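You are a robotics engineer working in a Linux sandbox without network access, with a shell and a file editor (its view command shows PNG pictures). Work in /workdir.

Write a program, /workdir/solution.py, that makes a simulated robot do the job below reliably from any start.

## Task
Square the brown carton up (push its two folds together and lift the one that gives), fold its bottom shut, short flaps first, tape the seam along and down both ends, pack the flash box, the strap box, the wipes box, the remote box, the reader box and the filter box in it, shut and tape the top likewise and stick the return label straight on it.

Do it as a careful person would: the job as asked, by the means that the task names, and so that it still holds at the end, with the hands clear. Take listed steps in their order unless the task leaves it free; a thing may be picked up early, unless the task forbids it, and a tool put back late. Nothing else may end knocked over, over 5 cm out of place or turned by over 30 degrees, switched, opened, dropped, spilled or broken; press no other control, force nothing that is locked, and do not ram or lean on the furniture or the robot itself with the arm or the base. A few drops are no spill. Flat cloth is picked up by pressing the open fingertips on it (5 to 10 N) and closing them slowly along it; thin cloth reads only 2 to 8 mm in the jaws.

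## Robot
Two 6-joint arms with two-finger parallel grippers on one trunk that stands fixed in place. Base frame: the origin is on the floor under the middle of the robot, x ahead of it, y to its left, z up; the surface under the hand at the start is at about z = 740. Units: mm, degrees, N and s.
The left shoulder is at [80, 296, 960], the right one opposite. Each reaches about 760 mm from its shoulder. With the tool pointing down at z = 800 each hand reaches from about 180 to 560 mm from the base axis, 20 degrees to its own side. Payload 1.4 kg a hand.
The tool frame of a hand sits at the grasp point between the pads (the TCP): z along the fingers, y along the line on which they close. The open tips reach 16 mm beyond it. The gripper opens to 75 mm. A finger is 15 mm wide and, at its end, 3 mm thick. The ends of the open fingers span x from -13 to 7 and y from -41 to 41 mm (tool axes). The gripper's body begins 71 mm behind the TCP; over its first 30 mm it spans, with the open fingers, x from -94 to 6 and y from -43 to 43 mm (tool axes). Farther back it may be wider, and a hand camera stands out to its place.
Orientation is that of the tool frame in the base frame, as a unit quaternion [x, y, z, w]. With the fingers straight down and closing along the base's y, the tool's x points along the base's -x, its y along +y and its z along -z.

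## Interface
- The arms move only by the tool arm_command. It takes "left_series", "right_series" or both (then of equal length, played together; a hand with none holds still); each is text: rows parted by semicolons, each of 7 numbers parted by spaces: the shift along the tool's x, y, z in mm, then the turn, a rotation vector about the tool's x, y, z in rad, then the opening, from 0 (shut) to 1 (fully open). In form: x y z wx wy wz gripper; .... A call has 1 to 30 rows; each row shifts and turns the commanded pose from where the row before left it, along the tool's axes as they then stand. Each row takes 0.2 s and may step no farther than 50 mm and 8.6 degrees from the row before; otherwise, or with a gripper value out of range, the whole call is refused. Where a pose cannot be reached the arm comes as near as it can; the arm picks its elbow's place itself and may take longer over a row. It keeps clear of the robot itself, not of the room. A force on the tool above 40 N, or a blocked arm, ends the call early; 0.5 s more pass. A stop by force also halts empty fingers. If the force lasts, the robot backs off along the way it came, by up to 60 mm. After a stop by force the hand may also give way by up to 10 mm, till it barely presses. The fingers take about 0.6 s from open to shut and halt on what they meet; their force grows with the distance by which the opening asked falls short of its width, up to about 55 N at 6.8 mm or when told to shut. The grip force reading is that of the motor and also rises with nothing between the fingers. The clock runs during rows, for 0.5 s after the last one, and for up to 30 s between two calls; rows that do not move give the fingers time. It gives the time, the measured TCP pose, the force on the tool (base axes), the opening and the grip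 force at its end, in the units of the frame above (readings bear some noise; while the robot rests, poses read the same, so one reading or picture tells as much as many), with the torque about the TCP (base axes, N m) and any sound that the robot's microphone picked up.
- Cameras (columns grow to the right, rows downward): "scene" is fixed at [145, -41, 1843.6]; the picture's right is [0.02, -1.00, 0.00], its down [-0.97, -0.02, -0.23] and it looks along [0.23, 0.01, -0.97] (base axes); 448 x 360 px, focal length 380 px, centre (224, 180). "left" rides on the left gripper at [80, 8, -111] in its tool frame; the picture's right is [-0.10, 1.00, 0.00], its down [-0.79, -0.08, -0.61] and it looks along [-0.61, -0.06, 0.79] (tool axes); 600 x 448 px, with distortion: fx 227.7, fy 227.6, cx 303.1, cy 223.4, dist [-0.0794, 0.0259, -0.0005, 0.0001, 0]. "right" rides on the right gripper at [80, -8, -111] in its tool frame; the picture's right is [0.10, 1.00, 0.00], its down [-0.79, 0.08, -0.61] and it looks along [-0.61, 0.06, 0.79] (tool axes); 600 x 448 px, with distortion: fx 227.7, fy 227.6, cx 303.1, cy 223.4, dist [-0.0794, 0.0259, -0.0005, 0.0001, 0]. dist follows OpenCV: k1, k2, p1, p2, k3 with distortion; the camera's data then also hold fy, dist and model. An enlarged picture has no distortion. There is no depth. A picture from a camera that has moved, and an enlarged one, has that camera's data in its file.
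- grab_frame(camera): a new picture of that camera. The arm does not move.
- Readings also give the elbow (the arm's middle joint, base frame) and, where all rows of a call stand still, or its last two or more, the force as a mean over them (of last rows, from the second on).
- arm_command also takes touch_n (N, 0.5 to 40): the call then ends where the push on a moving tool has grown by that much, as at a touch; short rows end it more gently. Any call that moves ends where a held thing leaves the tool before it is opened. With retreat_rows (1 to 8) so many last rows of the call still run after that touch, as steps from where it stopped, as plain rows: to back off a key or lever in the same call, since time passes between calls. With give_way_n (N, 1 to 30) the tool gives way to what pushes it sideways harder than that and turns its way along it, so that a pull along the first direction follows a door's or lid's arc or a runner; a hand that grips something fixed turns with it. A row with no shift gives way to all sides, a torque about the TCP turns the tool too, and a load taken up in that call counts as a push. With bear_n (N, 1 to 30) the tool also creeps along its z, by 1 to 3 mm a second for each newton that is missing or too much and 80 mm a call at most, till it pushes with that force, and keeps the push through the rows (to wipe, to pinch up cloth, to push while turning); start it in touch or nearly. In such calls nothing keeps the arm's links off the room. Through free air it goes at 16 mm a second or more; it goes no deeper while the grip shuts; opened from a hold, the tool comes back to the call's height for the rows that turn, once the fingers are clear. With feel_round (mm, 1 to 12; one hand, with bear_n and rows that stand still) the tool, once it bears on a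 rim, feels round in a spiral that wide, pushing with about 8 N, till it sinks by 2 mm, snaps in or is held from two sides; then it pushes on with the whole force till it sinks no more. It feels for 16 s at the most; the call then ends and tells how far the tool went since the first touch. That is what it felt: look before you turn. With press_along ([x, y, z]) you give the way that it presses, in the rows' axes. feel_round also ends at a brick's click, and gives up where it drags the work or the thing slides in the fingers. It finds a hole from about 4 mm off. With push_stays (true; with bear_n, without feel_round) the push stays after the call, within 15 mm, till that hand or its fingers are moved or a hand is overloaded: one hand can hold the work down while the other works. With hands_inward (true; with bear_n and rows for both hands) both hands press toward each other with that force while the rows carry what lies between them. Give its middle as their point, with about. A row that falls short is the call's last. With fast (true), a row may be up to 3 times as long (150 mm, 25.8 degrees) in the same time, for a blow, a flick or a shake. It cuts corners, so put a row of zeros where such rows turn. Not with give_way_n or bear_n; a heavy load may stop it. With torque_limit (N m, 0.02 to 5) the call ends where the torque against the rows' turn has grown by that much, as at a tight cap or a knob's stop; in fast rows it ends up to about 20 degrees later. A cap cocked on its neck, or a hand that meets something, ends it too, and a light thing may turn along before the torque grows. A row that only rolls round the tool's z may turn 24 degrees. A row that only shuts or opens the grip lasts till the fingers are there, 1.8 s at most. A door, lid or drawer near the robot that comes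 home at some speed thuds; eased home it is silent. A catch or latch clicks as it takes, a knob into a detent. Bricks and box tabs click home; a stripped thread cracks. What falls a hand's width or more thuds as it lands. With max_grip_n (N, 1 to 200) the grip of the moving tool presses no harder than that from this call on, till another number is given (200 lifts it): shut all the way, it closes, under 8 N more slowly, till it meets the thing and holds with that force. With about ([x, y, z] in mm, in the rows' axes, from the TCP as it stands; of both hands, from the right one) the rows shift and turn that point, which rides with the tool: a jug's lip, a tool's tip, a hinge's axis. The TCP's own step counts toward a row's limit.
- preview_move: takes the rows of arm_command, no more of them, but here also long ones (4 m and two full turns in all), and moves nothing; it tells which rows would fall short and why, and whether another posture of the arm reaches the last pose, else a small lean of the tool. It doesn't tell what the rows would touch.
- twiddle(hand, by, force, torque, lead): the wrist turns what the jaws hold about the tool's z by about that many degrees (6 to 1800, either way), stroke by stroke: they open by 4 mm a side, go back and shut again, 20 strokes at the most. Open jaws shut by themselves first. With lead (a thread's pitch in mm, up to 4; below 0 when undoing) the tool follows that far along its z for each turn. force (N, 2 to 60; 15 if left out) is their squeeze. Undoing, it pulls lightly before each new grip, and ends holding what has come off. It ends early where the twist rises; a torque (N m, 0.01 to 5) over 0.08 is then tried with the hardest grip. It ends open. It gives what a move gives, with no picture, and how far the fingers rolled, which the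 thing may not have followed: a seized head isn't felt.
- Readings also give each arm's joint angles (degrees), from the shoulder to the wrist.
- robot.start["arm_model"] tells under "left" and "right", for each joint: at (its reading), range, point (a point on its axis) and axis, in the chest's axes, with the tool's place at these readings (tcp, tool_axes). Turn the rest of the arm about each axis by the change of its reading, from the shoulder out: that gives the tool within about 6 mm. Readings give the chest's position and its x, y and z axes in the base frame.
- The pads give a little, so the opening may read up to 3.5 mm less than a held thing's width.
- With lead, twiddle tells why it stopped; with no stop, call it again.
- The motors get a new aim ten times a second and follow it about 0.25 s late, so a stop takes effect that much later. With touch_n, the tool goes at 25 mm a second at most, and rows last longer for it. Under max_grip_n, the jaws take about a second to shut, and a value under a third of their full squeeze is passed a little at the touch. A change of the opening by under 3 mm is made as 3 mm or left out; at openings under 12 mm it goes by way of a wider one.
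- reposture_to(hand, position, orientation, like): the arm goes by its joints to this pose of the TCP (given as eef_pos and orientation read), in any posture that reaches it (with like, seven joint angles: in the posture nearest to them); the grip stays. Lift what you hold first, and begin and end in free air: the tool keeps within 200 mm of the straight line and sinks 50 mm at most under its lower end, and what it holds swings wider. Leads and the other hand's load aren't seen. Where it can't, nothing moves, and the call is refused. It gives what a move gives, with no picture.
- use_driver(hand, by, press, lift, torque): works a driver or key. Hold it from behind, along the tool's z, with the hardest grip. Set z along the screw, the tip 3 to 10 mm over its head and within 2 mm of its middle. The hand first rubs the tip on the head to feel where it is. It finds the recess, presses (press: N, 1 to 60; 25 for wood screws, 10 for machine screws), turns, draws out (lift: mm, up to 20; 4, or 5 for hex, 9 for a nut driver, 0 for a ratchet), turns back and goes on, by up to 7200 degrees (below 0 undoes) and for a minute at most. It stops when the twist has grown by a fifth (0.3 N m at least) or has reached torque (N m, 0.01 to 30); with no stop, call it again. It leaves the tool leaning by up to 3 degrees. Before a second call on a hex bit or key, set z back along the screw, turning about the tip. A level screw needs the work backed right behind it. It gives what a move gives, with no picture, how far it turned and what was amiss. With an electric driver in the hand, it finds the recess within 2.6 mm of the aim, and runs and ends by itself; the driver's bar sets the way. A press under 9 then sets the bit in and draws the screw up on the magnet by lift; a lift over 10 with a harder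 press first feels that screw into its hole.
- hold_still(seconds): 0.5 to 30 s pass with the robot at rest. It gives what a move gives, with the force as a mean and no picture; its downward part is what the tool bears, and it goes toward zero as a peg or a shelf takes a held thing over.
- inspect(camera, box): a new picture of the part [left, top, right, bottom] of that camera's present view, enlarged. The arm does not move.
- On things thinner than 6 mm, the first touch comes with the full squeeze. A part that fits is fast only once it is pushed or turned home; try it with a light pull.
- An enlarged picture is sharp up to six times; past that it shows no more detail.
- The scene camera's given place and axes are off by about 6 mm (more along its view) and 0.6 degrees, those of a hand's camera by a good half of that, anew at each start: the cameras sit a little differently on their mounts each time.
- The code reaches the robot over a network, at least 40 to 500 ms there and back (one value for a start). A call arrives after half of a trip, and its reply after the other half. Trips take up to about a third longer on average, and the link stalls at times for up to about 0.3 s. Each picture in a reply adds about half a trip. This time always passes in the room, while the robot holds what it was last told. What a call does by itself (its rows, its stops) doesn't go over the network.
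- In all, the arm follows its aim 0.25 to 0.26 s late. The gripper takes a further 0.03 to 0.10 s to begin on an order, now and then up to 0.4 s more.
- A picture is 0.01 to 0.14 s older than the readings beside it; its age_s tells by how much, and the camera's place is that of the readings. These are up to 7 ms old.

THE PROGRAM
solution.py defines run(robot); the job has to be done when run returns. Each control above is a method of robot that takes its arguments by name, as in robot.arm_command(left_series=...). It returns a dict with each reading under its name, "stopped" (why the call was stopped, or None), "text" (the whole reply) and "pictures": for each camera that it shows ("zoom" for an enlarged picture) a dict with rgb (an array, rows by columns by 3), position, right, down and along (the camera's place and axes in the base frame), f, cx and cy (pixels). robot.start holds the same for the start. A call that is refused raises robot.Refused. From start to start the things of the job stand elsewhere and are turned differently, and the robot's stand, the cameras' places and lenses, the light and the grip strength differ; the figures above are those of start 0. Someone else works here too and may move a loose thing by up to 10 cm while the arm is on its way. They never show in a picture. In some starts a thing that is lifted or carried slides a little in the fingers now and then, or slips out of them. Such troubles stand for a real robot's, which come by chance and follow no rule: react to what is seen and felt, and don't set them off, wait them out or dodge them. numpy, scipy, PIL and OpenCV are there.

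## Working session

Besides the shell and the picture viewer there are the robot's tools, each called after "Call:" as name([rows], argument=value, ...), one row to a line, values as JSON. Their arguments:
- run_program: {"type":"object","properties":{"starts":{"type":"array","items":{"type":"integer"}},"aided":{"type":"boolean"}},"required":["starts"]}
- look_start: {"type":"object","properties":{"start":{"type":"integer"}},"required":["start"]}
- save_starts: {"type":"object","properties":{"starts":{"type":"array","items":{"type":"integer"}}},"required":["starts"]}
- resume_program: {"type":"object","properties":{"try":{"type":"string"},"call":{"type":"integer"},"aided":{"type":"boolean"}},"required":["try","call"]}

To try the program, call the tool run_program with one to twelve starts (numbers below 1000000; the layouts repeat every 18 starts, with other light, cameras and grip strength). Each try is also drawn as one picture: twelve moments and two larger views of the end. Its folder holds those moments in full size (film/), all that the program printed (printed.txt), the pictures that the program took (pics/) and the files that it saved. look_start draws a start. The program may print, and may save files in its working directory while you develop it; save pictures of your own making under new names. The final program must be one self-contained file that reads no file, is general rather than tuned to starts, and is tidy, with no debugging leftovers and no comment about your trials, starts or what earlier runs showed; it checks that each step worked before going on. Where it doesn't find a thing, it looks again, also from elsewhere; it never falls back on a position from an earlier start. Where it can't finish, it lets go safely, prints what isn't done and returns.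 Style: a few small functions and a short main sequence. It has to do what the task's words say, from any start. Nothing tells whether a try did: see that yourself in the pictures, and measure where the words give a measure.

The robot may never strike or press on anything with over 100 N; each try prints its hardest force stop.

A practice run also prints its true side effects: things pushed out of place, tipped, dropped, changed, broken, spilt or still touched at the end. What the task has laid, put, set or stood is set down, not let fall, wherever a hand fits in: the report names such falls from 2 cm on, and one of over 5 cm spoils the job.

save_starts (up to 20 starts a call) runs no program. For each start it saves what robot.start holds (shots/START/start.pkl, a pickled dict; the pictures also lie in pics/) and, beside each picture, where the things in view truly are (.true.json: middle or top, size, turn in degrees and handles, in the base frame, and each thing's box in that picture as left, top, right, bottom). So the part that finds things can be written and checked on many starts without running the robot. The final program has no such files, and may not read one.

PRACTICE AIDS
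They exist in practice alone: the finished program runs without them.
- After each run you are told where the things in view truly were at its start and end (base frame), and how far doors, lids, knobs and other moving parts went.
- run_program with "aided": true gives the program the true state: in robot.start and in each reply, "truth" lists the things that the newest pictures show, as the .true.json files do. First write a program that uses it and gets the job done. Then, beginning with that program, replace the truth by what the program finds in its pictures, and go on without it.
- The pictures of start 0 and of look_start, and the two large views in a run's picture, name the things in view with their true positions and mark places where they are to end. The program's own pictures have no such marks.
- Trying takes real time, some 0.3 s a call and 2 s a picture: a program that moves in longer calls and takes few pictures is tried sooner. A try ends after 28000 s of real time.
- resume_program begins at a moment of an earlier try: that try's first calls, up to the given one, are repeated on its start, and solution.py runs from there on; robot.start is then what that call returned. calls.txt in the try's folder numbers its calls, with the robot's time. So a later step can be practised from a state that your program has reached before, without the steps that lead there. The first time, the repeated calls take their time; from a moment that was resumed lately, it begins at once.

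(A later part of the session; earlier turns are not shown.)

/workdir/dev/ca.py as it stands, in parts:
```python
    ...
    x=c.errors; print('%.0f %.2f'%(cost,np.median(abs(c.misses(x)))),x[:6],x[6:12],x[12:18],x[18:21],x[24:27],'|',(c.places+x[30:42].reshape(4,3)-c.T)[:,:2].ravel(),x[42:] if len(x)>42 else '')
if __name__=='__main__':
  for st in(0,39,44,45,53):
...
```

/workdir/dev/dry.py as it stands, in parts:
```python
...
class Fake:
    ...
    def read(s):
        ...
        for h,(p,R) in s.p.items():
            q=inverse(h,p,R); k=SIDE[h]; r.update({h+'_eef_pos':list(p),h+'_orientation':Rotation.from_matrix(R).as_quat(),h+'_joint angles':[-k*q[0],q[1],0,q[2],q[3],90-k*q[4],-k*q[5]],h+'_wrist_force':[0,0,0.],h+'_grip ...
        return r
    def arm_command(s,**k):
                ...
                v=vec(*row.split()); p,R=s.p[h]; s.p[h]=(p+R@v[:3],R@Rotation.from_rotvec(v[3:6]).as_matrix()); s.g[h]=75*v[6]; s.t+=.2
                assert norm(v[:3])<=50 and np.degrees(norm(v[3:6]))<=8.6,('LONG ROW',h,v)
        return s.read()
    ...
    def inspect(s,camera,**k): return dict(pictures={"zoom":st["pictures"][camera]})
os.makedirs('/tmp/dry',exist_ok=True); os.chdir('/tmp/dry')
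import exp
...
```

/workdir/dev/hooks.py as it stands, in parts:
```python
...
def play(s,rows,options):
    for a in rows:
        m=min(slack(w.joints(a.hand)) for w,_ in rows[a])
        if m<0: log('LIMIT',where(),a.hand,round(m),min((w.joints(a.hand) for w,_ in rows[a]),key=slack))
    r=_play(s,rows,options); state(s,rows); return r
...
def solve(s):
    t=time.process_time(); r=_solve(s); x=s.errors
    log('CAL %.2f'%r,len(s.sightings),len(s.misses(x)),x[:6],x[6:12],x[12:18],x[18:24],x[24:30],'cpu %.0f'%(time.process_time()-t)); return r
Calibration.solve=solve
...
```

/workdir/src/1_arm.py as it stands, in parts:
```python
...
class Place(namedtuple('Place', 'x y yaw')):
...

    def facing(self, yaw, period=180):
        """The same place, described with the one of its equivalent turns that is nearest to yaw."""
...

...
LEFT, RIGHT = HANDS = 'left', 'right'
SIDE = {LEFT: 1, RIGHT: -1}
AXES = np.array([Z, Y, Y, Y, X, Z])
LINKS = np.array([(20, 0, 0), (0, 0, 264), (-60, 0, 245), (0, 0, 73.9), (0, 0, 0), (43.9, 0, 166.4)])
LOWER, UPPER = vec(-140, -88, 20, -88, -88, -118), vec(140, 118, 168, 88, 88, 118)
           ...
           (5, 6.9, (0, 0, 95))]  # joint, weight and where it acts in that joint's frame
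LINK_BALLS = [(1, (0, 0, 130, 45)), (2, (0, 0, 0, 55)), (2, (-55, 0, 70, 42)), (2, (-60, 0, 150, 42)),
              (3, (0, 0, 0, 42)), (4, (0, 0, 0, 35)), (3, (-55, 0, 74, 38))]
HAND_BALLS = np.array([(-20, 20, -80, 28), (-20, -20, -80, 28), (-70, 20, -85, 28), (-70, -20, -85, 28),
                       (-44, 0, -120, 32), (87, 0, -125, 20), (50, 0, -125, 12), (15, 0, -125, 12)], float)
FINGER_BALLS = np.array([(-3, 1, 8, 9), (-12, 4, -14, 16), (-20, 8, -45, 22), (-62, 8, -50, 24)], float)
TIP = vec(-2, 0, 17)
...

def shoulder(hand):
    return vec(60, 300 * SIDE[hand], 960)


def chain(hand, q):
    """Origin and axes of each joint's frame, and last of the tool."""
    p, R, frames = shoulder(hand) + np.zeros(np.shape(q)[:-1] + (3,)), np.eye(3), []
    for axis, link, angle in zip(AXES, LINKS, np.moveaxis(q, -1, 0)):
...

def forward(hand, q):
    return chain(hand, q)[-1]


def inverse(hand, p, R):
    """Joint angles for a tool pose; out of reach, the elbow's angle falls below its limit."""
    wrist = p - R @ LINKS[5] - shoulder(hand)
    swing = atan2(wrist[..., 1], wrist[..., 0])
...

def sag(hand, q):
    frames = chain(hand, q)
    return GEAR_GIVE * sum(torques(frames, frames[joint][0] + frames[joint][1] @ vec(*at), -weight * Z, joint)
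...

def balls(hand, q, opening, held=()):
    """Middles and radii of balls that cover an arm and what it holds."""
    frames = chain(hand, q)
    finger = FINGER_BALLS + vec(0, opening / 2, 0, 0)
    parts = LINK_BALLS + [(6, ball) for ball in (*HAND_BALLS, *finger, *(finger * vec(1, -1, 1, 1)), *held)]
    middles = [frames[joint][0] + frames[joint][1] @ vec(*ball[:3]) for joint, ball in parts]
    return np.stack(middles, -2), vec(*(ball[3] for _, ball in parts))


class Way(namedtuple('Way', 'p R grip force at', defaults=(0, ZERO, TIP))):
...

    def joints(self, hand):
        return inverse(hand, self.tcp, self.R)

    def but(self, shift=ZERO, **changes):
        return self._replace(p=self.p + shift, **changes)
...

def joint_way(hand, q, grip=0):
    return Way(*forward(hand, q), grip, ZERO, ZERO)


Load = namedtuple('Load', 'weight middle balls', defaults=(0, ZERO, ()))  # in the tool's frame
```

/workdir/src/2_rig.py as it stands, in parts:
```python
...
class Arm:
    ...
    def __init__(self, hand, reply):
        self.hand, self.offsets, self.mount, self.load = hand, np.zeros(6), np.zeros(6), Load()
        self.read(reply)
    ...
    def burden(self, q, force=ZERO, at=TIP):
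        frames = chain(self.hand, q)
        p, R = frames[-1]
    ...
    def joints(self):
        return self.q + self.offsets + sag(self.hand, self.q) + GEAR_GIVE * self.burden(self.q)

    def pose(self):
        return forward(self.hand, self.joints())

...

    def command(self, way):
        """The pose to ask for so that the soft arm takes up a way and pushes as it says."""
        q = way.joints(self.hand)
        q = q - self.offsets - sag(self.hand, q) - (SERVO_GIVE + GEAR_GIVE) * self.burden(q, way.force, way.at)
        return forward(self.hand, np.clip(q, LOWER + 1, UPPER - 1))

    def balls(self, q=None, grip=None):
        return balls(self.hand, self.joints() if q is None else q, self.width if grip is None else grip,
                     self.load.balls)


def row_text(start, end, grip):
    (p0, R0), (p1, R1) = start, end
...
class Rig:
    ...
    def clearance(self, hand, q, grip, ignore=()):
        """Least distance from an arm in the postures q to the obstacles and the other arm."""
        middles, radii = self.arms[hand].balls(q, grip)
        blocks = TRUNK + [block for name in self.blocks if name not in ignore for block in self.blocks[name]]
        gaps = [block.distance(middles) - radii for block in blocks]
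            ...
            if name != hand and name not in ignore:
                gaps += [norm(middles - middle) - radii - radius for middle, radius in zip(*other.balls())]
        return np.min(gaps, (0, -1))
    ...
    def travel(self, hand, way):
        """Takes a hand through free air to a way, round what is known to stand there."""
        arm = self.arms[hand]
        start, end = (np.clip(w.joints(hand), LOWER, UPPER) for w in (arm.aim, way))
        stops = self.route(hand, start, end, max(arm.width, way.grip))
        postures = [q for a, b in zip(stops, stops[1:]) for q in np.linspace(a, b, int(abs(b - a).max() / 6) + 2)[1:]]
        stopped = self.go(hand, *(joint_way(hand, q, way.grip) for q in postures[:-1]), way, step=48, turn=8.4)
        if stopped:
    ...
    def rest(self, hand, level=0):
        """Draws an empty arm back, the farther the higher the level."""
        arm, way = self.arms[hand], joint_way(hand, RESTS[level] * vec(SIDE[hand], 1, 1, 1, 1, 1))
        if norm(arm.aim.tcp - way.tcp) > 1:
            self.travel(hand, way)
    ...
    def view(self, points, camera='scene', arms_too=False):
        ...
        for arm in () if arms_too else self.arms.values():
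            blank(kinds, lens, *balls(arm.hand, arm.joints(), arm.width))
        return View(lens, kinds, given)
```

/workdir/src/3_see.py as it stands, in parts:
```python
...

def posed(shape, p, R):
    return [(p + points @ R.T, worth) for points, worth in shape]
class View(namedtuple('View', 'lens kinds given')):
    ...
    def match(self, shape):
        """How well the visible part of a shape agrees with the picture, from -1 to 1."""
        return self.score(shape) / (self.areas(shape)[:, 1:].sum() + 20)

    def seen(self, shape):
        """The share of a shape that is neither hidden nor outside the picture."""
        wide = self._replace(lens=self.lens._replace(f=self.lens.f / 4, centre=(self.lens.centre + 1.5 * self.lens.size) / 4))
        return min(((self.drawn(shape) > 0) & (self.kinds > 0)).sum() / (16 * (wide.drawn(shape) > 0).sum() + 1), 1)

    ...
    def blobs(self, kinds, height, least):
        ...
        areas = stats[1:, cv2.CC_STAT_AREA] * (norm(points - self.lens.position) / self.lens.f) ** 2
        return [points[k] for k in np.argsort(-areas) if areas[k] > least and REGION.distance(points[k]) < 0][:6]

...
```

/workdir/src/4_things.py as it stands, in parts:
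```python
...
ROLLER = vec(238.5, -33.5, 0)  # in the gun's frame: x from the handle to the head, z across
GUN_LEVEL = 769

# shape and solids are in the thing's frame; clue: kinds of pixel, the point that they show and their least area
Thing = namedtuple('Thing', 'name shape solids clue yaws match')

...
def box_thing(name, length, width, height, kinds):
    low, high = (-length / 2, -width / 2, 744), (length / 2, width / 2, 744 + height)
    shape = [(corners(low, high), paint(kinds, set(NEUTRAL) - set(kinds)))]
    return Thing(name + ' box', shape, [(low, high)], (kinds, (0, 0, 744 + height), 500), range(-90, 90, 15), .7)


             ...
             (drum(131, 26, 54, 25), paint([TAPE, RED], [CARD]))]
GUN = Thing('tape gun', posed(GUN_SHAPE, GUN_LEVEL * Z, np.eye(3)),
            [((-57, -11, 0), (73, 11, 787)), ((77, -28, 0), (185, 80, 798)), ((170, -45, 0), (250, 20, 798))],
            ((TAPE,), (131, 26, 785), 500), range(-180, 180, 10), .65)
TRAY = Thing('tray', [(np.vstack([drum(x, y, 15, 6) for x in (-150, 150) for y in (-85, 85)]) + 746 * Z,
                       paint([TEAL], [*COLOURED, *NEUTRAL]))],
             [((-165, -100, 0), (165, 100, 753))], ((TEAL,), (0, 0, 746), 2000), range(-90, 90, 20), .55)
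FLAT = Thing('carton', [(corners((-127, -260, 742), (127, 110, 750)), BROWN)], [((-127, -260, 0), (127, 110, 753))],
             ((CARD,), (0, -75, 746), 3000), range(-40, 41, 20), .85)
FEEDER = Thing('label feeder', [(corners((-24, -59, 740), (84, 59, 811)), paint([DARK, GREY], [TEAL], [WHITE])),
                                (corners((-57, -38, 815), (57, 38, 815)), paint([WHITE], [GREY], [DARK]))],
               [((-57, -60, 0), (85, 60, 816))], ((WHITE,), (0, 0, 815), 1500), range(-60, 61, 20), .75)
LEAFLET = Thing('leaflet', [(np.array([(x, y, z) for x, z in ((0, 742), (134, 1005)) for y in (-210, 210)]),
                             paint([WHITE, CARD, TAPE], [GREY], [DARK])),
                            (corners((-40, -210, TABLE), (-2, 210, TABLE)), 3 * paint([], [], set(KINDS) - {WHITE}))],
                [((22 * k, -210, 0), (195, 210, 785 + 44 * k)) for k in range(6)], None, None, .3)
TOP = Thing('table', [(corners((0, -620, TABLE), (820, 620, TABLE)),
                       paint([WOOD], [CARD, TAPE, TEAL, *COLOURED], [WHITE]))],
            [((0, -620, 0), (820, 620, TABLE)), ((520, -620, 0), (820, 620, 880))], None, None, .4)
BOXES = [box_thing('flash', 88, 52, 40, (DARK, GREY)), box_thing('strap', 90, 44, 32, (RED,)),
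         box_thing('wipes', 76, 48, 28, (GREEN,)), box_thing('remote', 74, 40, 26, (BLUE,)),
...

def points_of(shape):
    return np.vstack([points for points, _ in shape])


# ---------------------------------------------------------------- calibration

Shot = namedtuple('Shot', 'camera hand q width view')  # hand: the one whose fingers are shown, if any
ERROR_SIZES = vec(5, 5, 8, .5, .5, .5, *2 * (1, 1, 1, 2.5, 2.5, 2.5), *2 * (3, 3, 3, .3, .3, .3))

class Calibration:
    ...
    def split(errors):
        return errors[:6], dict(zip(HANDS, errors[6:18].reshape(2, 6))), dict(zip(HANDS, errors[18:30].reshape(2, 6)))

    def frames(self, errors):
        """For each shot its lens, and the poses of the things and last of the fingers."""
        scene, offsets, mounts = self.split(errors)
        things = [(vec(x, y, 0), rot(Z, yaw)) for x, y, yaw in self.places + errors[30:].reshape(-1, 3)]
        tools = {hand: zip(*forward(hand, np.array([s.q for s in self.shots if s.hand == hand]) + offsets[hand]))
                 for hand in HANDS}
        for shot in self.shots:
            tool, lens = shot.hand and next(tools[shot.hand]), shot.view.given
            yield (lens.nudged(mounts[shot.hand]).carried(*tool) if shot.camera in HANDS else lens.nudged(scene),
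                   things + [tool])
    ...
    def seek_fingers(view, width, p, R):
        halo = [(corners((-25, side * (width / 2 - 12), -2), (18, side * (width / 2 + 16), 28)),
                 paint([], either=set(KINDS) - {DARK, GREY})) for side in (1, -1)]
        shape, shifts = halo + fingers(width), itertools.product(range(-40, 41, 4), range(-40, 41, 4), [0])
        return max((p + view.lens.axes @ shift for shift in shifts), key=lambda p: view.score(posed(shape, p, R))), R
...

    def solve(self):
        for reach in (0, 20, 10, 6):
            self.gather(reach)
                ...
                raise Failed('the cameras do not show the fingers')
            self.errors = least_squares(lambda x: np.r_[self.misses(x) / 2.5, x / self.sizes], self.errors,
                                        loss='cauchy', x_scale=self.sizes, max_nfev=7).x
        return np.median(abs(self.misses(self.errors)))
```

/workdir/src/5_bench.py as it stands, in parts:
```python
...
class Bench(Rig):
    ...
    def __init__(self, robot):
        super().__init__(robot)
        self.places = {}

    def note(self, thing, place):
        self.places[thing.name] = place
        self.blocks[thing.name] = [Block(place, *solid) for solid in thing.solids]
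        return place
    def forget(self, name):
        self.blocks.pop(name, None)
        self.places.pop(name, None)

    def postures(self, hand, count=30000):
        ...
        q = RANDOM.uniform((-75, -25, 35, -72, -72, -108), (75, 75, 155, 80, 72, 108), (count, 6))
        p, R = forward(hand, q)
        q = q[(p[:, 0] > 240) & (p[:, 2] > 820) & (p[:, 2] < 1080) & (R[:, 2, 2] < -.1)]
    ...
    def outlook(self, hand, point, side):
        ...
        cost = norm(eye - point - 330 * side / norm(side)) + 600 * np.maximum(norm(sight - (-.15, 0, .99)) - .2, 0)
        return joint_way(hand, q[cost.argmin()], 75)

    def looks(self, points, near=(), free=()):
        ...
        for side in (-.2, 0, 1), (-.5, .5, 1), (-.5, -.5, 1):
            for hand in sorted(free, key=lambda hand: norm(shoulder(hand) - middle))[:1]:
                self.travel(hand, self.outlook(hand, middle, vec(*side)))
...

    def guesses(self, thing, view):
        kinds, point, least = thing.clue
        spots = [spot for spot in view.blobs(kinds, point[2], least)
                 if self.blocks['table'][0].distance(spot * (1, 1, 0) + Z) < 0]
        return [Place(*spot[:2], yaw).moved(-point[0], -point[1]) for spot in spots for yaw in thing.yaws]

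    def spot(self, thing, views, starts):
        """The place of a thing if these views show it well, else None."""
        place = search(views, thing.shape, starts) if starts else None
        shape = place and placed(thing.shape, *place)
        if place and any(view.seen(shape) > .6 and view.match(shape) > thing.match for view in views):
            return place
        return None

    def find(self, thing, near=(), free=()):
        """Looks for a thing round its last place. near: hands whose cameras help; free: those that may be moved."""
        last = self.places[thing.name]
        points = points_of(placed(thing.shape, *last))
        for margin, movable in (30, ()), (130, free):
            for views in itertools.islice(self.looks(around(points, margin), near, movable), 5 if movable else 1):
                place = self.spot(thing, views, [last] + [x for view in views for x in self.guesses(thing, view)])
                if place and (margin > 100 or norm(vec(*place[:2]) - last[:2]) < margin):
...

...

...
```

```bash
cd /workdir; cp -r src /tmp/src_old; python3 - <<'EOF'
import re
def sub(f,*pairs):
    s=open(f).read()
    for a,b in pairs:
        assert a in s,(f,a); s=s.replace(a,b)
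    open(f,'w').write(s)
sub('src/1_arm.py',
('''def shoulder(hand):
    return vec(60, 300 * SIDE[hand], 960)


def chain(hand, q):''','''def chain(q, base=ZERO):'''),
('p, R, frames = shoulder(hand) + np','p, R, frames = base + np'),
('''def forward(hand, q):
    return chain(hand, q)[-1]


def inverse(hand, p, R):''','''def forward(q, base):
    return chain(q, base)[-1]


def inverse(p, R, base):'''),
('LINKS[5] - shoulder(hand)','LINKS[5] - base'),
('''def sag(hand, q):
    frames = chain(hand, q)''','''def sag(q):
    frames = chain(q)'''),
('''def balls(hand, q, opening, held=()):
    """Middles and radii of balls that cover an arm and what it holds."""
    frames = chain(hand, q)
    finger = FINGER_BALLS + vec(0, opening / 2, 0, 0)
    parts = LINK_BALLS + [(6, ball) for ball in (*HAND_BALLS, *finger, *(finger * vec(1, -1, 1, 1)), *held)]
    middles = [frames[joint][0] + frames[joint][1] @ vec(*ball[:3]) for joint, ball in parts]
    return np.stack(middles, -2), vec(*(ball[3] for _, ball in parts))
''','''def balls(q, base, opening, held=()):
    """Middles and radii of balls that cover an arm and what it holds."""
    frames, finger = chain(q, base), FINGER_BALLS + vec(0, opening / 2, 0, 0)
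    groups = [*LINK_BALLS.items(), (6, [*HAND_BALLS, *finger, *(finger * vec(1, -1, 1, 1)), *held])]
    middles = [frames[joint][0][..., None, :] + vec(*group)[:, :3] @ np.swapaxes(frames[joint][1], -1, -2)
               for joint, group in groups]
    return np.concatenate(middles, -2), vec(*(ball[3] for _, group in groups for ball in group))
'''),
('''LINK_BALLS = [(1, (0, 0, 130, 45)), (2, (0, 0, 0, 55)), (2, (-55, 0, 70, 42)), (2, (-60, 0, 150, 42)),
              (3, (0, 0, 0, 42)), (4, (0, 0, 0, 35)), (3, (-55, 0, 74, 38))]''',
'''LINK_BALLS = {1: [(0, 0, 130, 45)], 2: [(0, 0, 0, 55), (-55, 0, 70, 42), (-60, 0, 150, 42)],
              3: [(0, 0, 0, 42), (-55, 0, 74, 38)], 4: [(0, 0, 0, 35)]}  # for each joint: middles and radii'''),
("SIDE = {LEFT: 1, RIGHT: -1}\n","SIDE = {LEFT: 1, RIGHT: -1}\nSHOULDER = {hand: vec(60, 300 * SIDE[hand], 960) for hand in HANDS}\n"),
('''    def joints(self, hand):
        return inverse(hand, self.tcp, self.R)

''',''),
('''def joint_way(hand, q, grip=0):
    return Way(*forward(hand, q), grip, ZERO, ZERO)


''',''),
("FINGER_BALLS = np.array([(-3, 1, 8, 9), (-12, 4, -14, 16),","FINGER_BALLS = np.array([(-3, 1, 8, 9), (-12, 4, -14, 15),"),
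('''    def facing(self''','''    def apart(self, other):
        """How far a point 100 mm out is moved at most by going from this place to the other."""
        return np.hypot(self.x - other.x, self.y - other.y) + 1.75 * abs(wrap(self.yaw - other.yaw))

    def toward(self, end, share):
        return Place(*(vec(*self) + share * (vec(*end.facing(self.yaw, 360)) - self)))

    def facing(self'''),
)
sub('src/2_rig.py',
("self.hand, self.offsets, self.mount, self.load = hand, np.zeros(6), np.zeros(6), Load()","self.hand, self.base, self.load = hand, SHOULDER[hand], Load()\n        self.offsets, self.mount = np.zeros((2, 6))"),
("frames = chain(self.hand, q)","frames = chain(q)"),
("sag(self.hand, self.q)","sag(self.q)"),
("forward(self.hand, self.joints())","forward(self.joints(), self.base)"),
('''    def command(self, way):''','''    def solve(self, ways):
        return inverse(np.array([way.tcp for way in ways]), np.array([way.R for way in ways]), self.base)

    def way(self, q, grip=0):
        return Way(*forward(q, self.base), grip, ZERO, ZERO)

    def command(self, way):'''),
("q = way.joints(self.hand)\n","q, = self.solve([way])\n"),
("sag(self.hand, q)","sag(q)"),
("forward(self.hand, np.clip(q, LOWER + 1, UPPER - 1))","forward(np.clip(q, LOWER + 1, UPPER - 1), SHOULDER[self.hand])"),
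('''    def balls(self, q=None, grip=None):
        return balls(self.hand, self.joints() if q is None else q, self.width if grip is None else grip,
                     self.load.balls)''','''    def balls(self):
        return balls(self.joints(), self.base, self.width, self.load.balls)'''),
('''        """Least distance from an arm in the postures q to the obstacles and the other arm."""
        middles, radii = self.arms[hand].balls(q, grip)
''','''        """Least distance from an arm in the postures q to the obstacles and the other arm; fingertips may come nearer."""
        middles, radii = balls(q, self.arms[hand].base, grip, self.arms[hand].load.balls)
        radii = radii - 12 * np.isin(radii, FINGER_BALLS[:2, 3])
'''),
("gaps += [norm(middles - middle) - radii - radius for middle, radius in zip(*other.balls())]","gaps.append(ball_gaps(middles, radii, *other.balls()))"),
("def row_text(",'''def ball_gaps(middles, radii, others, sizes):
    return (norm(middles[..., None, :] - others[..., None, :, :]) - sizes).min(-1) - radii


def row_text('''),
("start, end = (np.clip(w.joints(hand), LOWER, UPPER) for w in (arm.aim, way))","start, end = np.clip(arm.solve([arm.aim, way]), LOWER, UPPER)"),
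("joint_way(hand, q, way.grip)","arm.way(q, way.grip)"),
('''arm, way = self.arms[hand], joint_way(hand, RESTS[level] * vec(SIDE[hand], 1, 1, 1, 1, 1))
''','''arm = self.arms[hand]
        way = arm.way(RESTS[level] * vec(SIDE[hand], 1, 1, 1, 1, 1))
'''),
("balls(arm.hand, arm.joints(), arm.width)","balls(arm.joints(), arm.base, arm.width)"),
)
sub('src/4_things.py',
("ERROR_SIZES = vec(5, 5, 8, .5, .5, .5, *2 * (1, 1, 1, 2.5, 2.5, 2.5), *2 * (3, 3, 3, .3, .3, .3))","ERROR_SIZES = vec(5, 5, 8, .5, .5, .5, *2 * (.7, .7, .7, 2.5, 2.5, 2.5, 3, 3, 3, .3, .3, .3, 10, 5, 5))"),
('''        return errors[:6], dict(zip(HANDS, errors[6:18].reshape(2, 6))), dict(zip(HANDS, errors[18:30].reshape(2, 6)))
''','''        """The scene camera's error, and for each hand its joints' offsets, its camera's error and its base."""
        return errors[:6], {hand: (row[:6], row[6:12], SHOULDER[hand] + row[12:])
                            for hand, row in zip(HANDS, errors[6:36].reshape(2, -1))}
'''),
('scene, offsets, mounts = self.split(errors)','scene, arms = self.split(errors)'),
('errors[30:]','errors[36:]'),
('''zip(*forward(hand, np.array([s.q for s in self.shots if s.hand == hand]) + offsets[hand]))
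                 for hand in HANDS}''','''zip(*forward(np.array([s.q for s in self.shots if s.hand == hand]) + offsets, base))
                 for hand, (offsets, _, base) in arms.items()}'''),
('mounts[shot.hand]','arms[shot.hand][1]'),
('''    def solve(self):''','''    def costs(self, errors):
        """Misses that count for less the farther out they are and the more of them one outline has."""
        weights = np.concatenate([np.full(len(marks), 6 / len(marks)) for *_, marks in self.sightings])
        misses = self.misses(errors)
        return np.r_[np.sign(misses) * np.sqrt(weights * np.log1p(misses ** 2 / 4.5)), errors / self.sizes]

    def solve(self):'''),
('(0, 20, 10, 6)','(0, 20, 10, 6, 6)'),
('''least_squares(lambda x: np.r_[self.misses(x) / 2.5, x / self.sizes], self.errors,
                                        loss='cauchy', x_scale=self.sizes, max_nfev=7).x''','least_squares(self.costs, self.errors, x_scale=self.sizes, max_nfev=7).x'),
)
sub('src/5_bench.py',
('forward(hand, q)','forward(q, self.arms[hand].base)'),
('joint_way(hand, q[cost.argmin()], 75)','self.arms[hand].way(q[cost.argmin()], 75)'),
('shoulder(hand)','SHOULDER[hand]'),
('self.arms[hand].balls(q[good], 75)','balls(q[good], self.arms[hand].base, 75)'),
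('joint_way(hand, q, 75)','arm.way(q, 75)'),
('self.scene_error, offsets, mounts = ','self.scene_error, errors = '),
('arm.offsets, arm.mount = offsets[hand], mounts[hand]','arm.offsets, arm.mount, arm.base = errors[hand]'),
)
sub('dev/hooks.py',
('''m=min(slack(w.joints(a.hand)) for w,_ in rows[a])
        if m<0: log('LIMIT',where(),a.hand,round(m),min((w.joints(a.hand) for w,_ in rows[a]),key=slack))''','''q=a.solve([w for w,_ in rows[a]])-a.offsets; m=slack(q)
        if m.min()<0: log('LIMIT',where(),a.hand,round(m.min()),q[m.argmin()])'''),
("x[:6],x[6:12],x[12:18],x[18:24],x[24:30]","x[:6],x[6:12],x[12:15],x[18:21],x[21:27],x[27:30],x[33:36]"))
sub('dev/dry.py',('inverse(h,p,R)','inverse(p,R,SHOULDER[h])'))
EOF
tools/build; cd dev; cat > t.py <<'EOF'
from ca import build
from hooks import *
for st in(0,39,44,45,53):
    c=build(92,st); c.solve(); print(st,(c.places+c.errors[36:].reshape(4,3)-c.T).ravel())
EOF
time python3 t.py; cat log.txt
```

```text
0 [-0.3  3.6  0.2  2.2  0.5  0.2  2.8 -1.8  0.7  3.9 -1.5  0.4]
39 [ 1.4  0.4  0.6  1.5 -3.4  1.1  4.1 -5.   0.6  5.8 -2.6  0.4]
44 [-11.8   0.4  -0.2 -11.   -4.3   0.4  -9.3  -3.    0.2  -8.5  -3.   -0.6]
45 [-6.8 -0.7 -0.2 -6.3 -1.7  0.  -8.1 -2.5  0.5 -9.3 -4.6  0.5]
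53 [-7.6 -1.4  0.7 -8.1 -6.2  1.  -4.  -6.6  0.7 -4.3 -6.3  0.7]
CAL 0.90 109 3257 [0.7 -0.8 8.3 -0.4 0.7 -0.4] [0.2 0.2 0.6 -1.8 -0.3 3.1] [-4.3 1. 7.6] [-1.8 -0.7 6.1] [0.5 0.3 -0.8 0.1 0.9 -4.7] [4.3 -2.1 -0.8] [1. 1.9 1.2] cpu 13
CAL 0.95 92 2685 [1.8 4.7 6.8 -0.3 1.2 0.3] [-0.3 -0.2 0.1 -1.4 -1.9 -3.5] [3. 0.3 3. ] [-2.2 -1.4 6.3] [0.2 0.1 -0.6 -1.7 0.7 -1.8] [0.5 0.7 0.5] [-4.4 -3.2 2.8] cpu 12
CAL 0.97 109 3448 [2.2 4.3 12.3 -0.3 0.7 -0.2] [0.3 0.4 -0.1 1.1 -0. -1.2] [9.9 2.3 -1.8] [-4.4 -0.6 3.9] [0.4 0. 0.1 1. 0.5 -1.7] [-3.5 4.6 0.4] [-3. -3.3 2.9] cpu 13
CAL 0.92 114 3963 [-2.5 0.6 12.2 0.5 0.1 -0.4] [-0.1 0.1 0.3 0.9 0.4 1.3] [3.3 1. -0.3] [1.7 0.6 2.5] [0.3 -0.2 -0.1 4.5 2.5 2.6] [0.4 3.6 7.7] [9.4 -1.5 -0.1] cpu 13
CAL 0.89 94 2548 [0.4 9.8 10.4 -0.3 0. -0. ] [0.5 -0.1 0.8 2.3 2. 2.3] [4.9 -0.4 -0.3] [9.4 -0.2 3.7] [0.3 0.3 -0.2 -2.3 -0.2 0.5] [1.4 -0.5 3.4] [-11.9 -8.9 6.1] cpu 12
real	0m51.191s
user	1m5.566s
sys	0m0.247s
```

```bash
cd /workdir; python3 - <<'EOF'
import json,glob
for f in glob.glob('shots/0/pics/*scene.true.json'):
    for t in json.load(open(f))['things']: print(str(t)[:260])
EOF
grep -n "def carton" -A6 dev/lib.py; grep -h "inside" runs/08[0-9]*/log.txt | tail -2 | cut -c1-600; grep -n "def frame" -A6 dev/lib.py
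```

```text
{'name': 'brown carton', 'centre': [400.0, 5.0, 742.0], 'size': [220.0, 101.0, 4.0], 'yaw': -90.0, 'tilt': 0, 'foot_top_z': [740.0, 743.0]}
{'name': 'flash box', 'centre': [530.0, 314.0, 764.0], 'size': [52.0, 88.0, 40.0], 'yaw': -90.0, 'tilt': 0, 'foot_top_z': [744.0, 784.0], 'box': [94, 116, 116, 136]}
{'name': 'brown carton inside', 'top': [355.0, 5.0, 818.0], 'size': [208.0, 138.0], 'yaw': -90.0}
{'name': 'strap box', 'centre': [530.0, 224.0, 760.0], 'size': [44.0, 90.0, 32.0], 'yaw': -90.0, 'tilt': 0, 'foot_top_z': [744.0, 776.0], 'box': [126, 117, 144, 149]}
{'name': 'wipes box', 'centre': [325.0, 314.0, 758.0], 'size': [48.0, 76.0, 28.0], 'yaw': -90.0, 'tilt': 0, 'foot_top_z': [744.0, 772.0], 'box': [89, 186, 110, 214]}
{'name': 'remote box', 'centre': [317.0, 224.0, 757.0], 'size': [40.0, 74.0, 26.0], 'yaw': -90.0, 'tilt': 0, 'foot_top_z': [744.0, 770.0], 'box': [122, 190, 139, 217]}
{'name': 'reader box', 'centre': [420.0, 224.0, 755.0], 'size': [42.0, 66.0, 22.0], 'yaw': -90.0, 'tilt': 0, 'foot_top_z': [744.0, 766.0], 'box': [124, 157, 141, 181]}
{'name': 'filter box', 'centre': [425.0, 314.0, 754.0], 'size': [54.0, 54.0, 20.0], 'yaw': -90.0, 'tilt': 0, 'foot_top_z': [744.0, 764.0], 'box': [102, 159, 109, 177]}
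{'name': 'return label', 'centre': [474.0, -510.0, 815.0], 'size': [76.0, 114.0, 0.0], 'yaw': -90.0, 'tilt': 0, 'foot_top_z': [814.0, 816.0], 'box': [373, 130, 403, 168]}
{'name': 'brown carton front bottom flap', 'centre': [311.0, 5.0, 742.0], 'handles': [[281.0, 41.0, 742.0]], 'moves': 'turns', 'axis': [0.0, 1.0, 0.0], 'pivot': [349.0, 5.0, 742.0], 'now': 0.0, 'shut_open': [90.0, 0.0], 'box': [169, 209, 243, 221]}
{'name': 'brown carton left bottom flap', 'centre': [315.0, 40.0, 748.0], 'handles': [[285.0, 16.0, 749.0]], 'moves': 'turns', 'axis': [0.0, -1.0, 0.03], 'pivot': [353.0, 40.0, 748.0], 'now': 0.0, 'shut_open': [90.0, 0.0], 'box': [169, 192, 219, 218]}
{'name': 'brown carton back bottom flap', 'centre': [311.0, -145.0, 751.0], 'handles': [[281.0, -180.0, 751.0]], 'moves': 'turns', 'axis': [0.0, -1.0, 0.0], 'pivot': [349.0, -145.0, 751.0], 'now': 0.0, 'shut_open': [90.0, 0.0], 'box': [221, 195, 295, 220]}
{'name': 'brown carton left wall', 'centre': [400.0, 40.0, 748.0], 'moves': 'turns', 'axis': [-1.0, 0.0, 0.0], 'pivot': [400.0, -35.0, 749.0], 'now': 2.0, 'shut_open': [90.0, 0.0], 'box': [169, 161, 204, 193]}
{'name': 'brown carton back wall', 'centre': [400.0, -145.0, 751.0], 'moves': 'turns', 'axis': [-1.0, 0.0, 0.0], 'pivot': [400.0, -255.0, 749.0], 'now': 178.0, 'shut_open': [90.0, 0.0], 'box': [246, 161, 296, 195]}
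{'name': 'loan tray', 'centre': [425.0, 270.0, 746.0], 'size': [200.0, 330.0, 12.0], 'yaw': -90.0, 'tilt': 0, 'foot_top_z': [740.0, 752.0], 'box': [79, 115, 155, 224]}
{'name': 'brown carton front top flap', 'centre': [489.0, 5.0, 742.0], 'handles': [[519.0, 5.0, 742.0]], 'moves': 'turns', 'axis': [0.0, -1.0, 0.0], 'pivot': [451.0, 5.0, 742.0], 'now': 0.0, 'shut_open': [90.0, 0.0], 'box': [173, 137, 222, 145]}
212:def carton(b,cam='scene'):
213-    b.truth={k:v for k,v in b.truth.items() if 'carton' not in k}; b.grab(cam); T=b.truth
214-    c=T.get('brown carton',{})
215-    b.log('   CARTON',c.get('centre'),c.get('yaw'),c.get('tilt'),' '.join(''.join(w[0] for w in k.split()[2:])+'=%.0f'%v['now'] for k,v in sorted(T.items()) if 'now' in v))
216-def calof(n): return pickle.load(open(f'/workdir/dev/cal{n}.pkl','rb'))
217-def lean(side,fwd=0,yaw=0):
218-    """tool down, its top leaning to the left by side and its tip forward by fwd"""
>>  587.5 bbf=90.0 lbf=89.7 ltf=108.5 lw=90.1 rbf=89.7 rtf=145.2 rw=90.1 {'name': 'brown carton inside', 'top': [397.0, 24.0, 748.0], 'size': [208.0, 138.0], 'yaw': -92.0} []
>>  593.3 btf=-0.4 bw=89.9 ftf=0.9 ltf=64.7 lw=90.1 rtf=87.7 rw=90.1 {'name': 'brown carton inside', 'top': [397.0, 24.0, 748.0], 'size': [208.0, 138.0], 'yaw': -92.0} []
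5:def frame(z,y=None,x=None):
6-    z=unit(z)
7-    if y is not None:
8-        x=unit(np.cross(y,z))
9-    else:
10-        x=unit(np.asarray(x,float)-z*(z@np.asarray(x,float)))
11-    return np.column_stack([x,np.cross(z,x),z])
```

```bash
cd /workdir; python3 - <<'EOF'
def sub(f,*pairs):
    s=open(f).read()
    for a,b in pairs:
        assert a in s,(f,a); s=s.replace(a,b)
    open(f,'w').write(s)
sub('src/3_see.py',
('''def posed(shape''','''def solid(shape):
    """The parts of a shape that stand for stuff, and not for empty room round it."""
    return [(points, worth) for points, worth in shape if worth.max() > 0]


def halo(low, high, kinds):
    """A part for room that has to be empty of these kinds."""
    return corners(low, high), paint([], either=set(KINDS) - set(kinds))


def posed(shape'''),
("self.areas(shape)[:, 1:].sum() + 20","self.areas(solid(shape))[:, 1:].sum() + 20"),
('''        wide = self._replace(lens=self.lens._replace(f=self.lens.f / 4, centre=(self.lens.centre + 1.5 * self.lens.size) / 4))
''','''        lens, shape = self.lens, solid(shape)
        wide = self._replace(lens=lens._replace(f=lens.f / 4, centre=(lens.centre + 1.5 * lens.size) / 4))
'''))
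sub('src/4_things.py',
('''# shape and solids are in the thing's frame; clue: kinds of pixel, the point that they show and their least area
Thing = namedtuple('Thing', 'name shape solids clue yaws match')''','''# shape and solids are in the thing's frame; clue: kinds of pixel, the point that they show and their least area;
# period: the turn after which it looks the same; match: how well a picture has to agree
Thing = namedtuple('Thing', 'name shape solids clue period match')'''),
('''    shape = [(corners(low, high), paint(kinds, set(NEUTRAL) - set(kinds)))]
    return Thing(name + ' box', shape, [(low, high)], (kinds, (0, 0, 744 + height), 500), range(-90, 90, 15), .7)
''','''    shape = [(corners(low, high), paint(kinds, set(NEUTRAL) - set(kinds), COLOURED))]
    return Thing(name + ' box', shape, [(low, high)], (kinds, (0, 0, high[2]), 500), 90 if length == width else 180, .6)


def carton(height, upper=OPEN, lower=OPEN, R=np.eye(3), shear=90):
    """The carton with its middle at a height and with the axes R: x along the seam, z to the upper flaps.

    The flaps' angles count inward and are given for the left, near, right and far one.
    """
    across = vec(cos(shear), sin(shear), 0)
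    ring = [x * X + y * across for x, y in ((110, 75), (-110, 75), (-110, -75), (110, -75))]
    parts = []
    for a, b, inward, *angles in zip(ring, np.roll(ring, -1, 0), (-Y, X, Y, -X), upper, lower):
        hinges = [np.array([end + side * 50.5 * Z - thick * inward for end in (a, b) for thick in (-1, 1.5)])
                  for side in (1, -1)]
        parts += [np.vstack(hinges)] + [np.vstack([hinge, hinge + 76 * (side * cos(angle) * Z + sin(angle) * inward)])
                                        for side, hinge, angle in zip((1, -1), hinges, angles)]
    shape = posed([(points, BROWN) for points in parts], height * Z, R)
    low, high = points_of(shape).min(0), points_of(shape).max(0)
    return Thing('carton', [halo(low - (20, 20, 0), high + 20, [CARD])] + shape, [(low, high)],
                 ((CARD,), (0, 0, height), 3000), 180, .8)


def points_of(shape):
    return np.vstack([points for points, _ in solid(shape)])


def lying(shear=90):
    """The open carton on a long wall, with its bottom flaps toward -x."""
    return carton(742 + 75 * sin(shear), R=vec((0, 0, -1), (-1, 0, 0), (0, 1, 0)), shear=shear)
'''),
('''def points_of(shape):
    return np.vstack([points for points, _ in shape])


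''',''),
("GUN_LEVEL = 769\n","GUN_LEVEL = 769\nOPEN, HALF_SHUT, SHUT = (0, 0, 0, 0), (0, 85, 0, 85), (90, 90, 90, 90)\n"),
("range(-180, 180, 10), .65","360, .65"),("range(-90, 90, 20), .55","180, .55"),("range(-40, 41, 20), .85","360, .85"),("range(-60, 61, 20), .75","360, .75"),
("None, None, .3)","None, 360, .3)"),("None, None, .4)","None, 360, .4)"),
("(corners((-40, -210, TABLE), (-2, 210, TABLE)), 3 * paint([], [], set(KINDS) - {WHITE}))]","*3 * [halo((-40, -210, TABLE), (-2, 210, TABLE), [WHITE])]]"),
('''        halo = [(corners((-25, side * (width / 2 - 12), -2), (18, side * (width / 2 + 16), 28)),
                 paint([], either=set(KINDS) - {DARK, GREY})) for side in (1, -1)]
        shape, shifts = halo + fingers(width),''','''        room = [halo((-25, side * (width / 2 - 12), -2), (18, side * (width / 2 + 16), 28), (DARK, GREY))
                for side in (1, -1)]
        shape, shifts = room + fingers(width),'''),
("BOXES = [","""UPSIDE_DOWN, UPRIGHT = 866.5, 792.5  # heights of the carton's middle
ON_END = carton(TABLE + 111, SHUT, OPEN, rot(Y, 90))._replace(period=360)
BOXES = ["""),
)
s=open('src/4_things.py').read().replace("*3 * [halo((-40, -210, TABLE), (-2, 210, TABLE), [WHITE])]]","(corners((-40, -210, TABLE), (-2, 210, TABLE)), 3 * paint([], either=set(KINDS) - {WHITE}))]")
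i=s.index("# ---------------------------------------------------------------- calibration")
open('src/4_things.py','w').write(s[:i].rstrip()+'\n'); open('src/5_calib.py','w').write('\n\n'+s[i:])
import os; os.rename('src/5_bench.py','src/6_bench.py')
s=open('src/6_bench.py').read()
a=s.index("    def guesses("); b=s.index("    def survey(")
s=s[:a]+'''    def guesses(self, thing, view):
        """Places on the table, clear of other things, where a view shows a patch of a thing's colour."""
        kinds, point, least = thing.clue
        others = [block for other in (GUN, FEEDER, LEAFLET) if other.name != thing.name
                  for block in self.blocks.get(other.name, ())]
        spots = [spot for spot in view.blobs(kinds, point[2], least)
                 if self.inset(spot) > 0 and all(block.distance(spot) > 0 for block in others)]
        return [Place(*spot[:2], yaw).moved(-point[0], -point[1]) for spot in spots[:6]
                for yaw in range(-90, thing.period - 90, 15)]

    def inset(self, points):
        """How far points lie inside the table's edge."""
        return -self.blocks['table'][0].distance(points * (1, 1, 0) + 370 * Z)

    def spot(self, forms, views, starts):
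        """The form and place of a thing that agree best with these views, if they show it well."""
        found = [(form, search(views, form.shape, starts)) for form in forms if starts]
        found.sort(key=lambda hit: -sum(view.score(placed(hit[0].shape, *hit[1])) for view in views))
        for form, place in found[:1]:
            shape = placed(form.shape, *place)
            if any(view.seen(shape) > .6 and view.match(shape) > form.match for view in views):
                return form, place
        return None

    def find(self, *forms, near=(), free=HANDS):
        """Looks for a thing, in any of these forms, round its last place.

        near: hands whose cameras help from where they are; free: those that may be moved for a better look.
        """
        name = forms[0].name
        last = self.places[name]
        points = np.vstack([points_of(placed(form.shape, *last)) for form in forms])
        self.views = [self.view(around(points, 30), camera) for camera in ('scene', *near)]
        found, further = self.spot(forms, self.views, [last]), self.looks(around(points, 130), near, free)
        if found and found[1].apart(last) > 30:
            found = None
        while not found:
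            self.views = next(further, None)
            if not self.views:
                raise Failed(f'the {name} is not to be seen')
            found = self.spot(forms, self.views, [last] + [x for v in self.views for x in self.guesses(forms[0], v)])
        return self.note(found[0], found[1].facing(last.yaw, found[0].period))

'''+s[b:]
s=s.replace('''            place = self.spot(thing, [view], self.guesses(thing, view))
            if place:
                shown.append(thing)
                self.note(thing, place)
''','''            found = self.spot([thing], [view], self.guesses(thing, view))
            if found:
                shown.append(thing)
                self.note(*found)
''')
s=s.replace("self.places = {}","self.places, self.forms, self.views = {}, {}, []").replace("self.places[thing.name] = place\n","self.places[thing.name], self.forms[thing.name] = place, thing\n")
s=s.replace('''        self.blocks.pop(name, None)
        self.places.pop(name, None)
''','''        self.blocks.pop(name, None)
''')
open('src/6_bench.py','w').write(s)
sub('src/3_see.py',("REGION.distance(points[k]) < 0][:6]","REGION.distance(points[k]) < 0]"))
EOF
cat > src/7_plans.py <<'EOF'


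# ---------------------------------------------------------------- plans
# A plan gives the phases of a step for the place of a thing. A phase holds the ways of one hand or both and their
# pace; the first one is where the hands hover. A plan's numbers with defaults may be varied to suit the arms' reach.

def both(step, ways):
    """A phase for both hands, from a function that gives the ways for a side."""
    return dict(step=step, **{hand: ways(side) for hand, side in SIDE.items()})


SLIDE = 55  # how far the carton is shoved to the right as it opens, to make room for folding it over


def squaring(flat, along=-32, left=10, right=28):
    """The left hand stops one fold, the right one pushes the other against it and lifts it."""
    def stop(y, z, push=0, down=0):
        return Way(flat.at(along, y, TABLE + z), lean(42, left, flat.yaw), 0, flat.R @ (0, -push, -down))

    def lift(y, z, push=0):
        return Way(flat.at(along, y, TABLE + z), lean(-42, right, flat.yaw), 35, push * flat.R @ Y, vec(-2, -19, 17))

    def corner(angle, push, down):
        return corner_way(flat.moved(along + 7, -SLIDE), right - 8, angle, (0, push, -down))

    arc = (5, 15, 0), (10, 15, 0), (16, 12, 0), (30, 6, 0), (60, 4, SLIDE / 2), (88, 3, SLIDE)
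    return (dict(left=[stop(122, 90)], right=[lift(-274, 90)]),
            dict(left=[stop(122, 15)], right=[lift(-274, 15)]),
            dict(step=5, left=[stop(122, 0), stop(117, 0, 0, 2)], right=[lift(-274, 7), lift(-257, 7, 3)]),
            dict(step=6, left=[stop(116 - slide, 0, push, 3) for _, push, slide in arc],
                 right=[lift(-107 - slide - 150 * cos(angle), 2 + 150 * sin(angle), push) for angle, push, slide in arc]),
            dict(step=5, right=[corner(92, 2.5, 8)]),
            dict(left=[stop(145 - SLIDE, 35), stop(290 - SLIDE, 190)]),
            dict(step=8, right=[corner(110, 1, 7), corner(128, 0, 4), corner(146, 0, 3)]),
            dict(step=8, right=[corner(120, 0, 2), corner(90, 0, 0), corner(85, 0, 0).but(55 * Z)]))


def corner_way(floor, ahead, angle, force):
    """The open jaws astride the lying carton's upper right fold, when its right wall stands at an angle."""
    return Way(floor.at(0, -108 - 143 * cos(angle), 744 + 143 * sin(angle)),
               lean(-42 + max(0, angle - 90) / 2, ahead, floor.yaw), 35, floor.R @ force)


Tipping = namedtuple('Tipping', 'along z far half after')
STAND_UP = Tipping(-10, 840, 137, 111.5, (-25, 0, -90))
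FIRST_FLIP = Tipping(0, 866, 110, 76.5, (0, 0, 0))
SECOND_FLIP = Tipping(-20, 852, 73, 76.5, (0, 0, 0))


def tipping(kind, place, end, pitch):
    """Both hands hug the carton and turn its near side up, so that it comes to stand at end.

    kind tells the grip's place along the carton and its height, how far the far side lies beyond it, half the
    carton's width, and the carton's place after the turn as seen from the grip.
    """
    def hug(step, *stops):
        return both(step, lambda side: [
            Way(at.at(0, side * (kind.half + out), z), at.R @ rot(Y, -angle) @ rot(X, -side * 27) @ DOWN, 0,
                -side * push * at.R @ Y, vec(-2, -4 * side, 14)) for at, z, angle, out, push in stops])

    start, end = place.moved(kind.along), end.moved(yaw=-kind.after[2]).moved(-kind.after[0])
    level, last = TABLE + kind.far - 2, pitch - 90
    turn = [(start.toward(end, t / 90)._replace(yaw=start.toward(end, min(t / 45, 1)).yaw),
             TABLE + 15 + (kind.z - TABLE) * cos(t) + kind.far * sin(t), pitch - t, 0, 9) for t in range(0, 91, 15)]
    return (hug(15, (start, kind.z + 65, pitch, 40, 0)), hug(15, (start, kind.z, pitch, 22, 0)),
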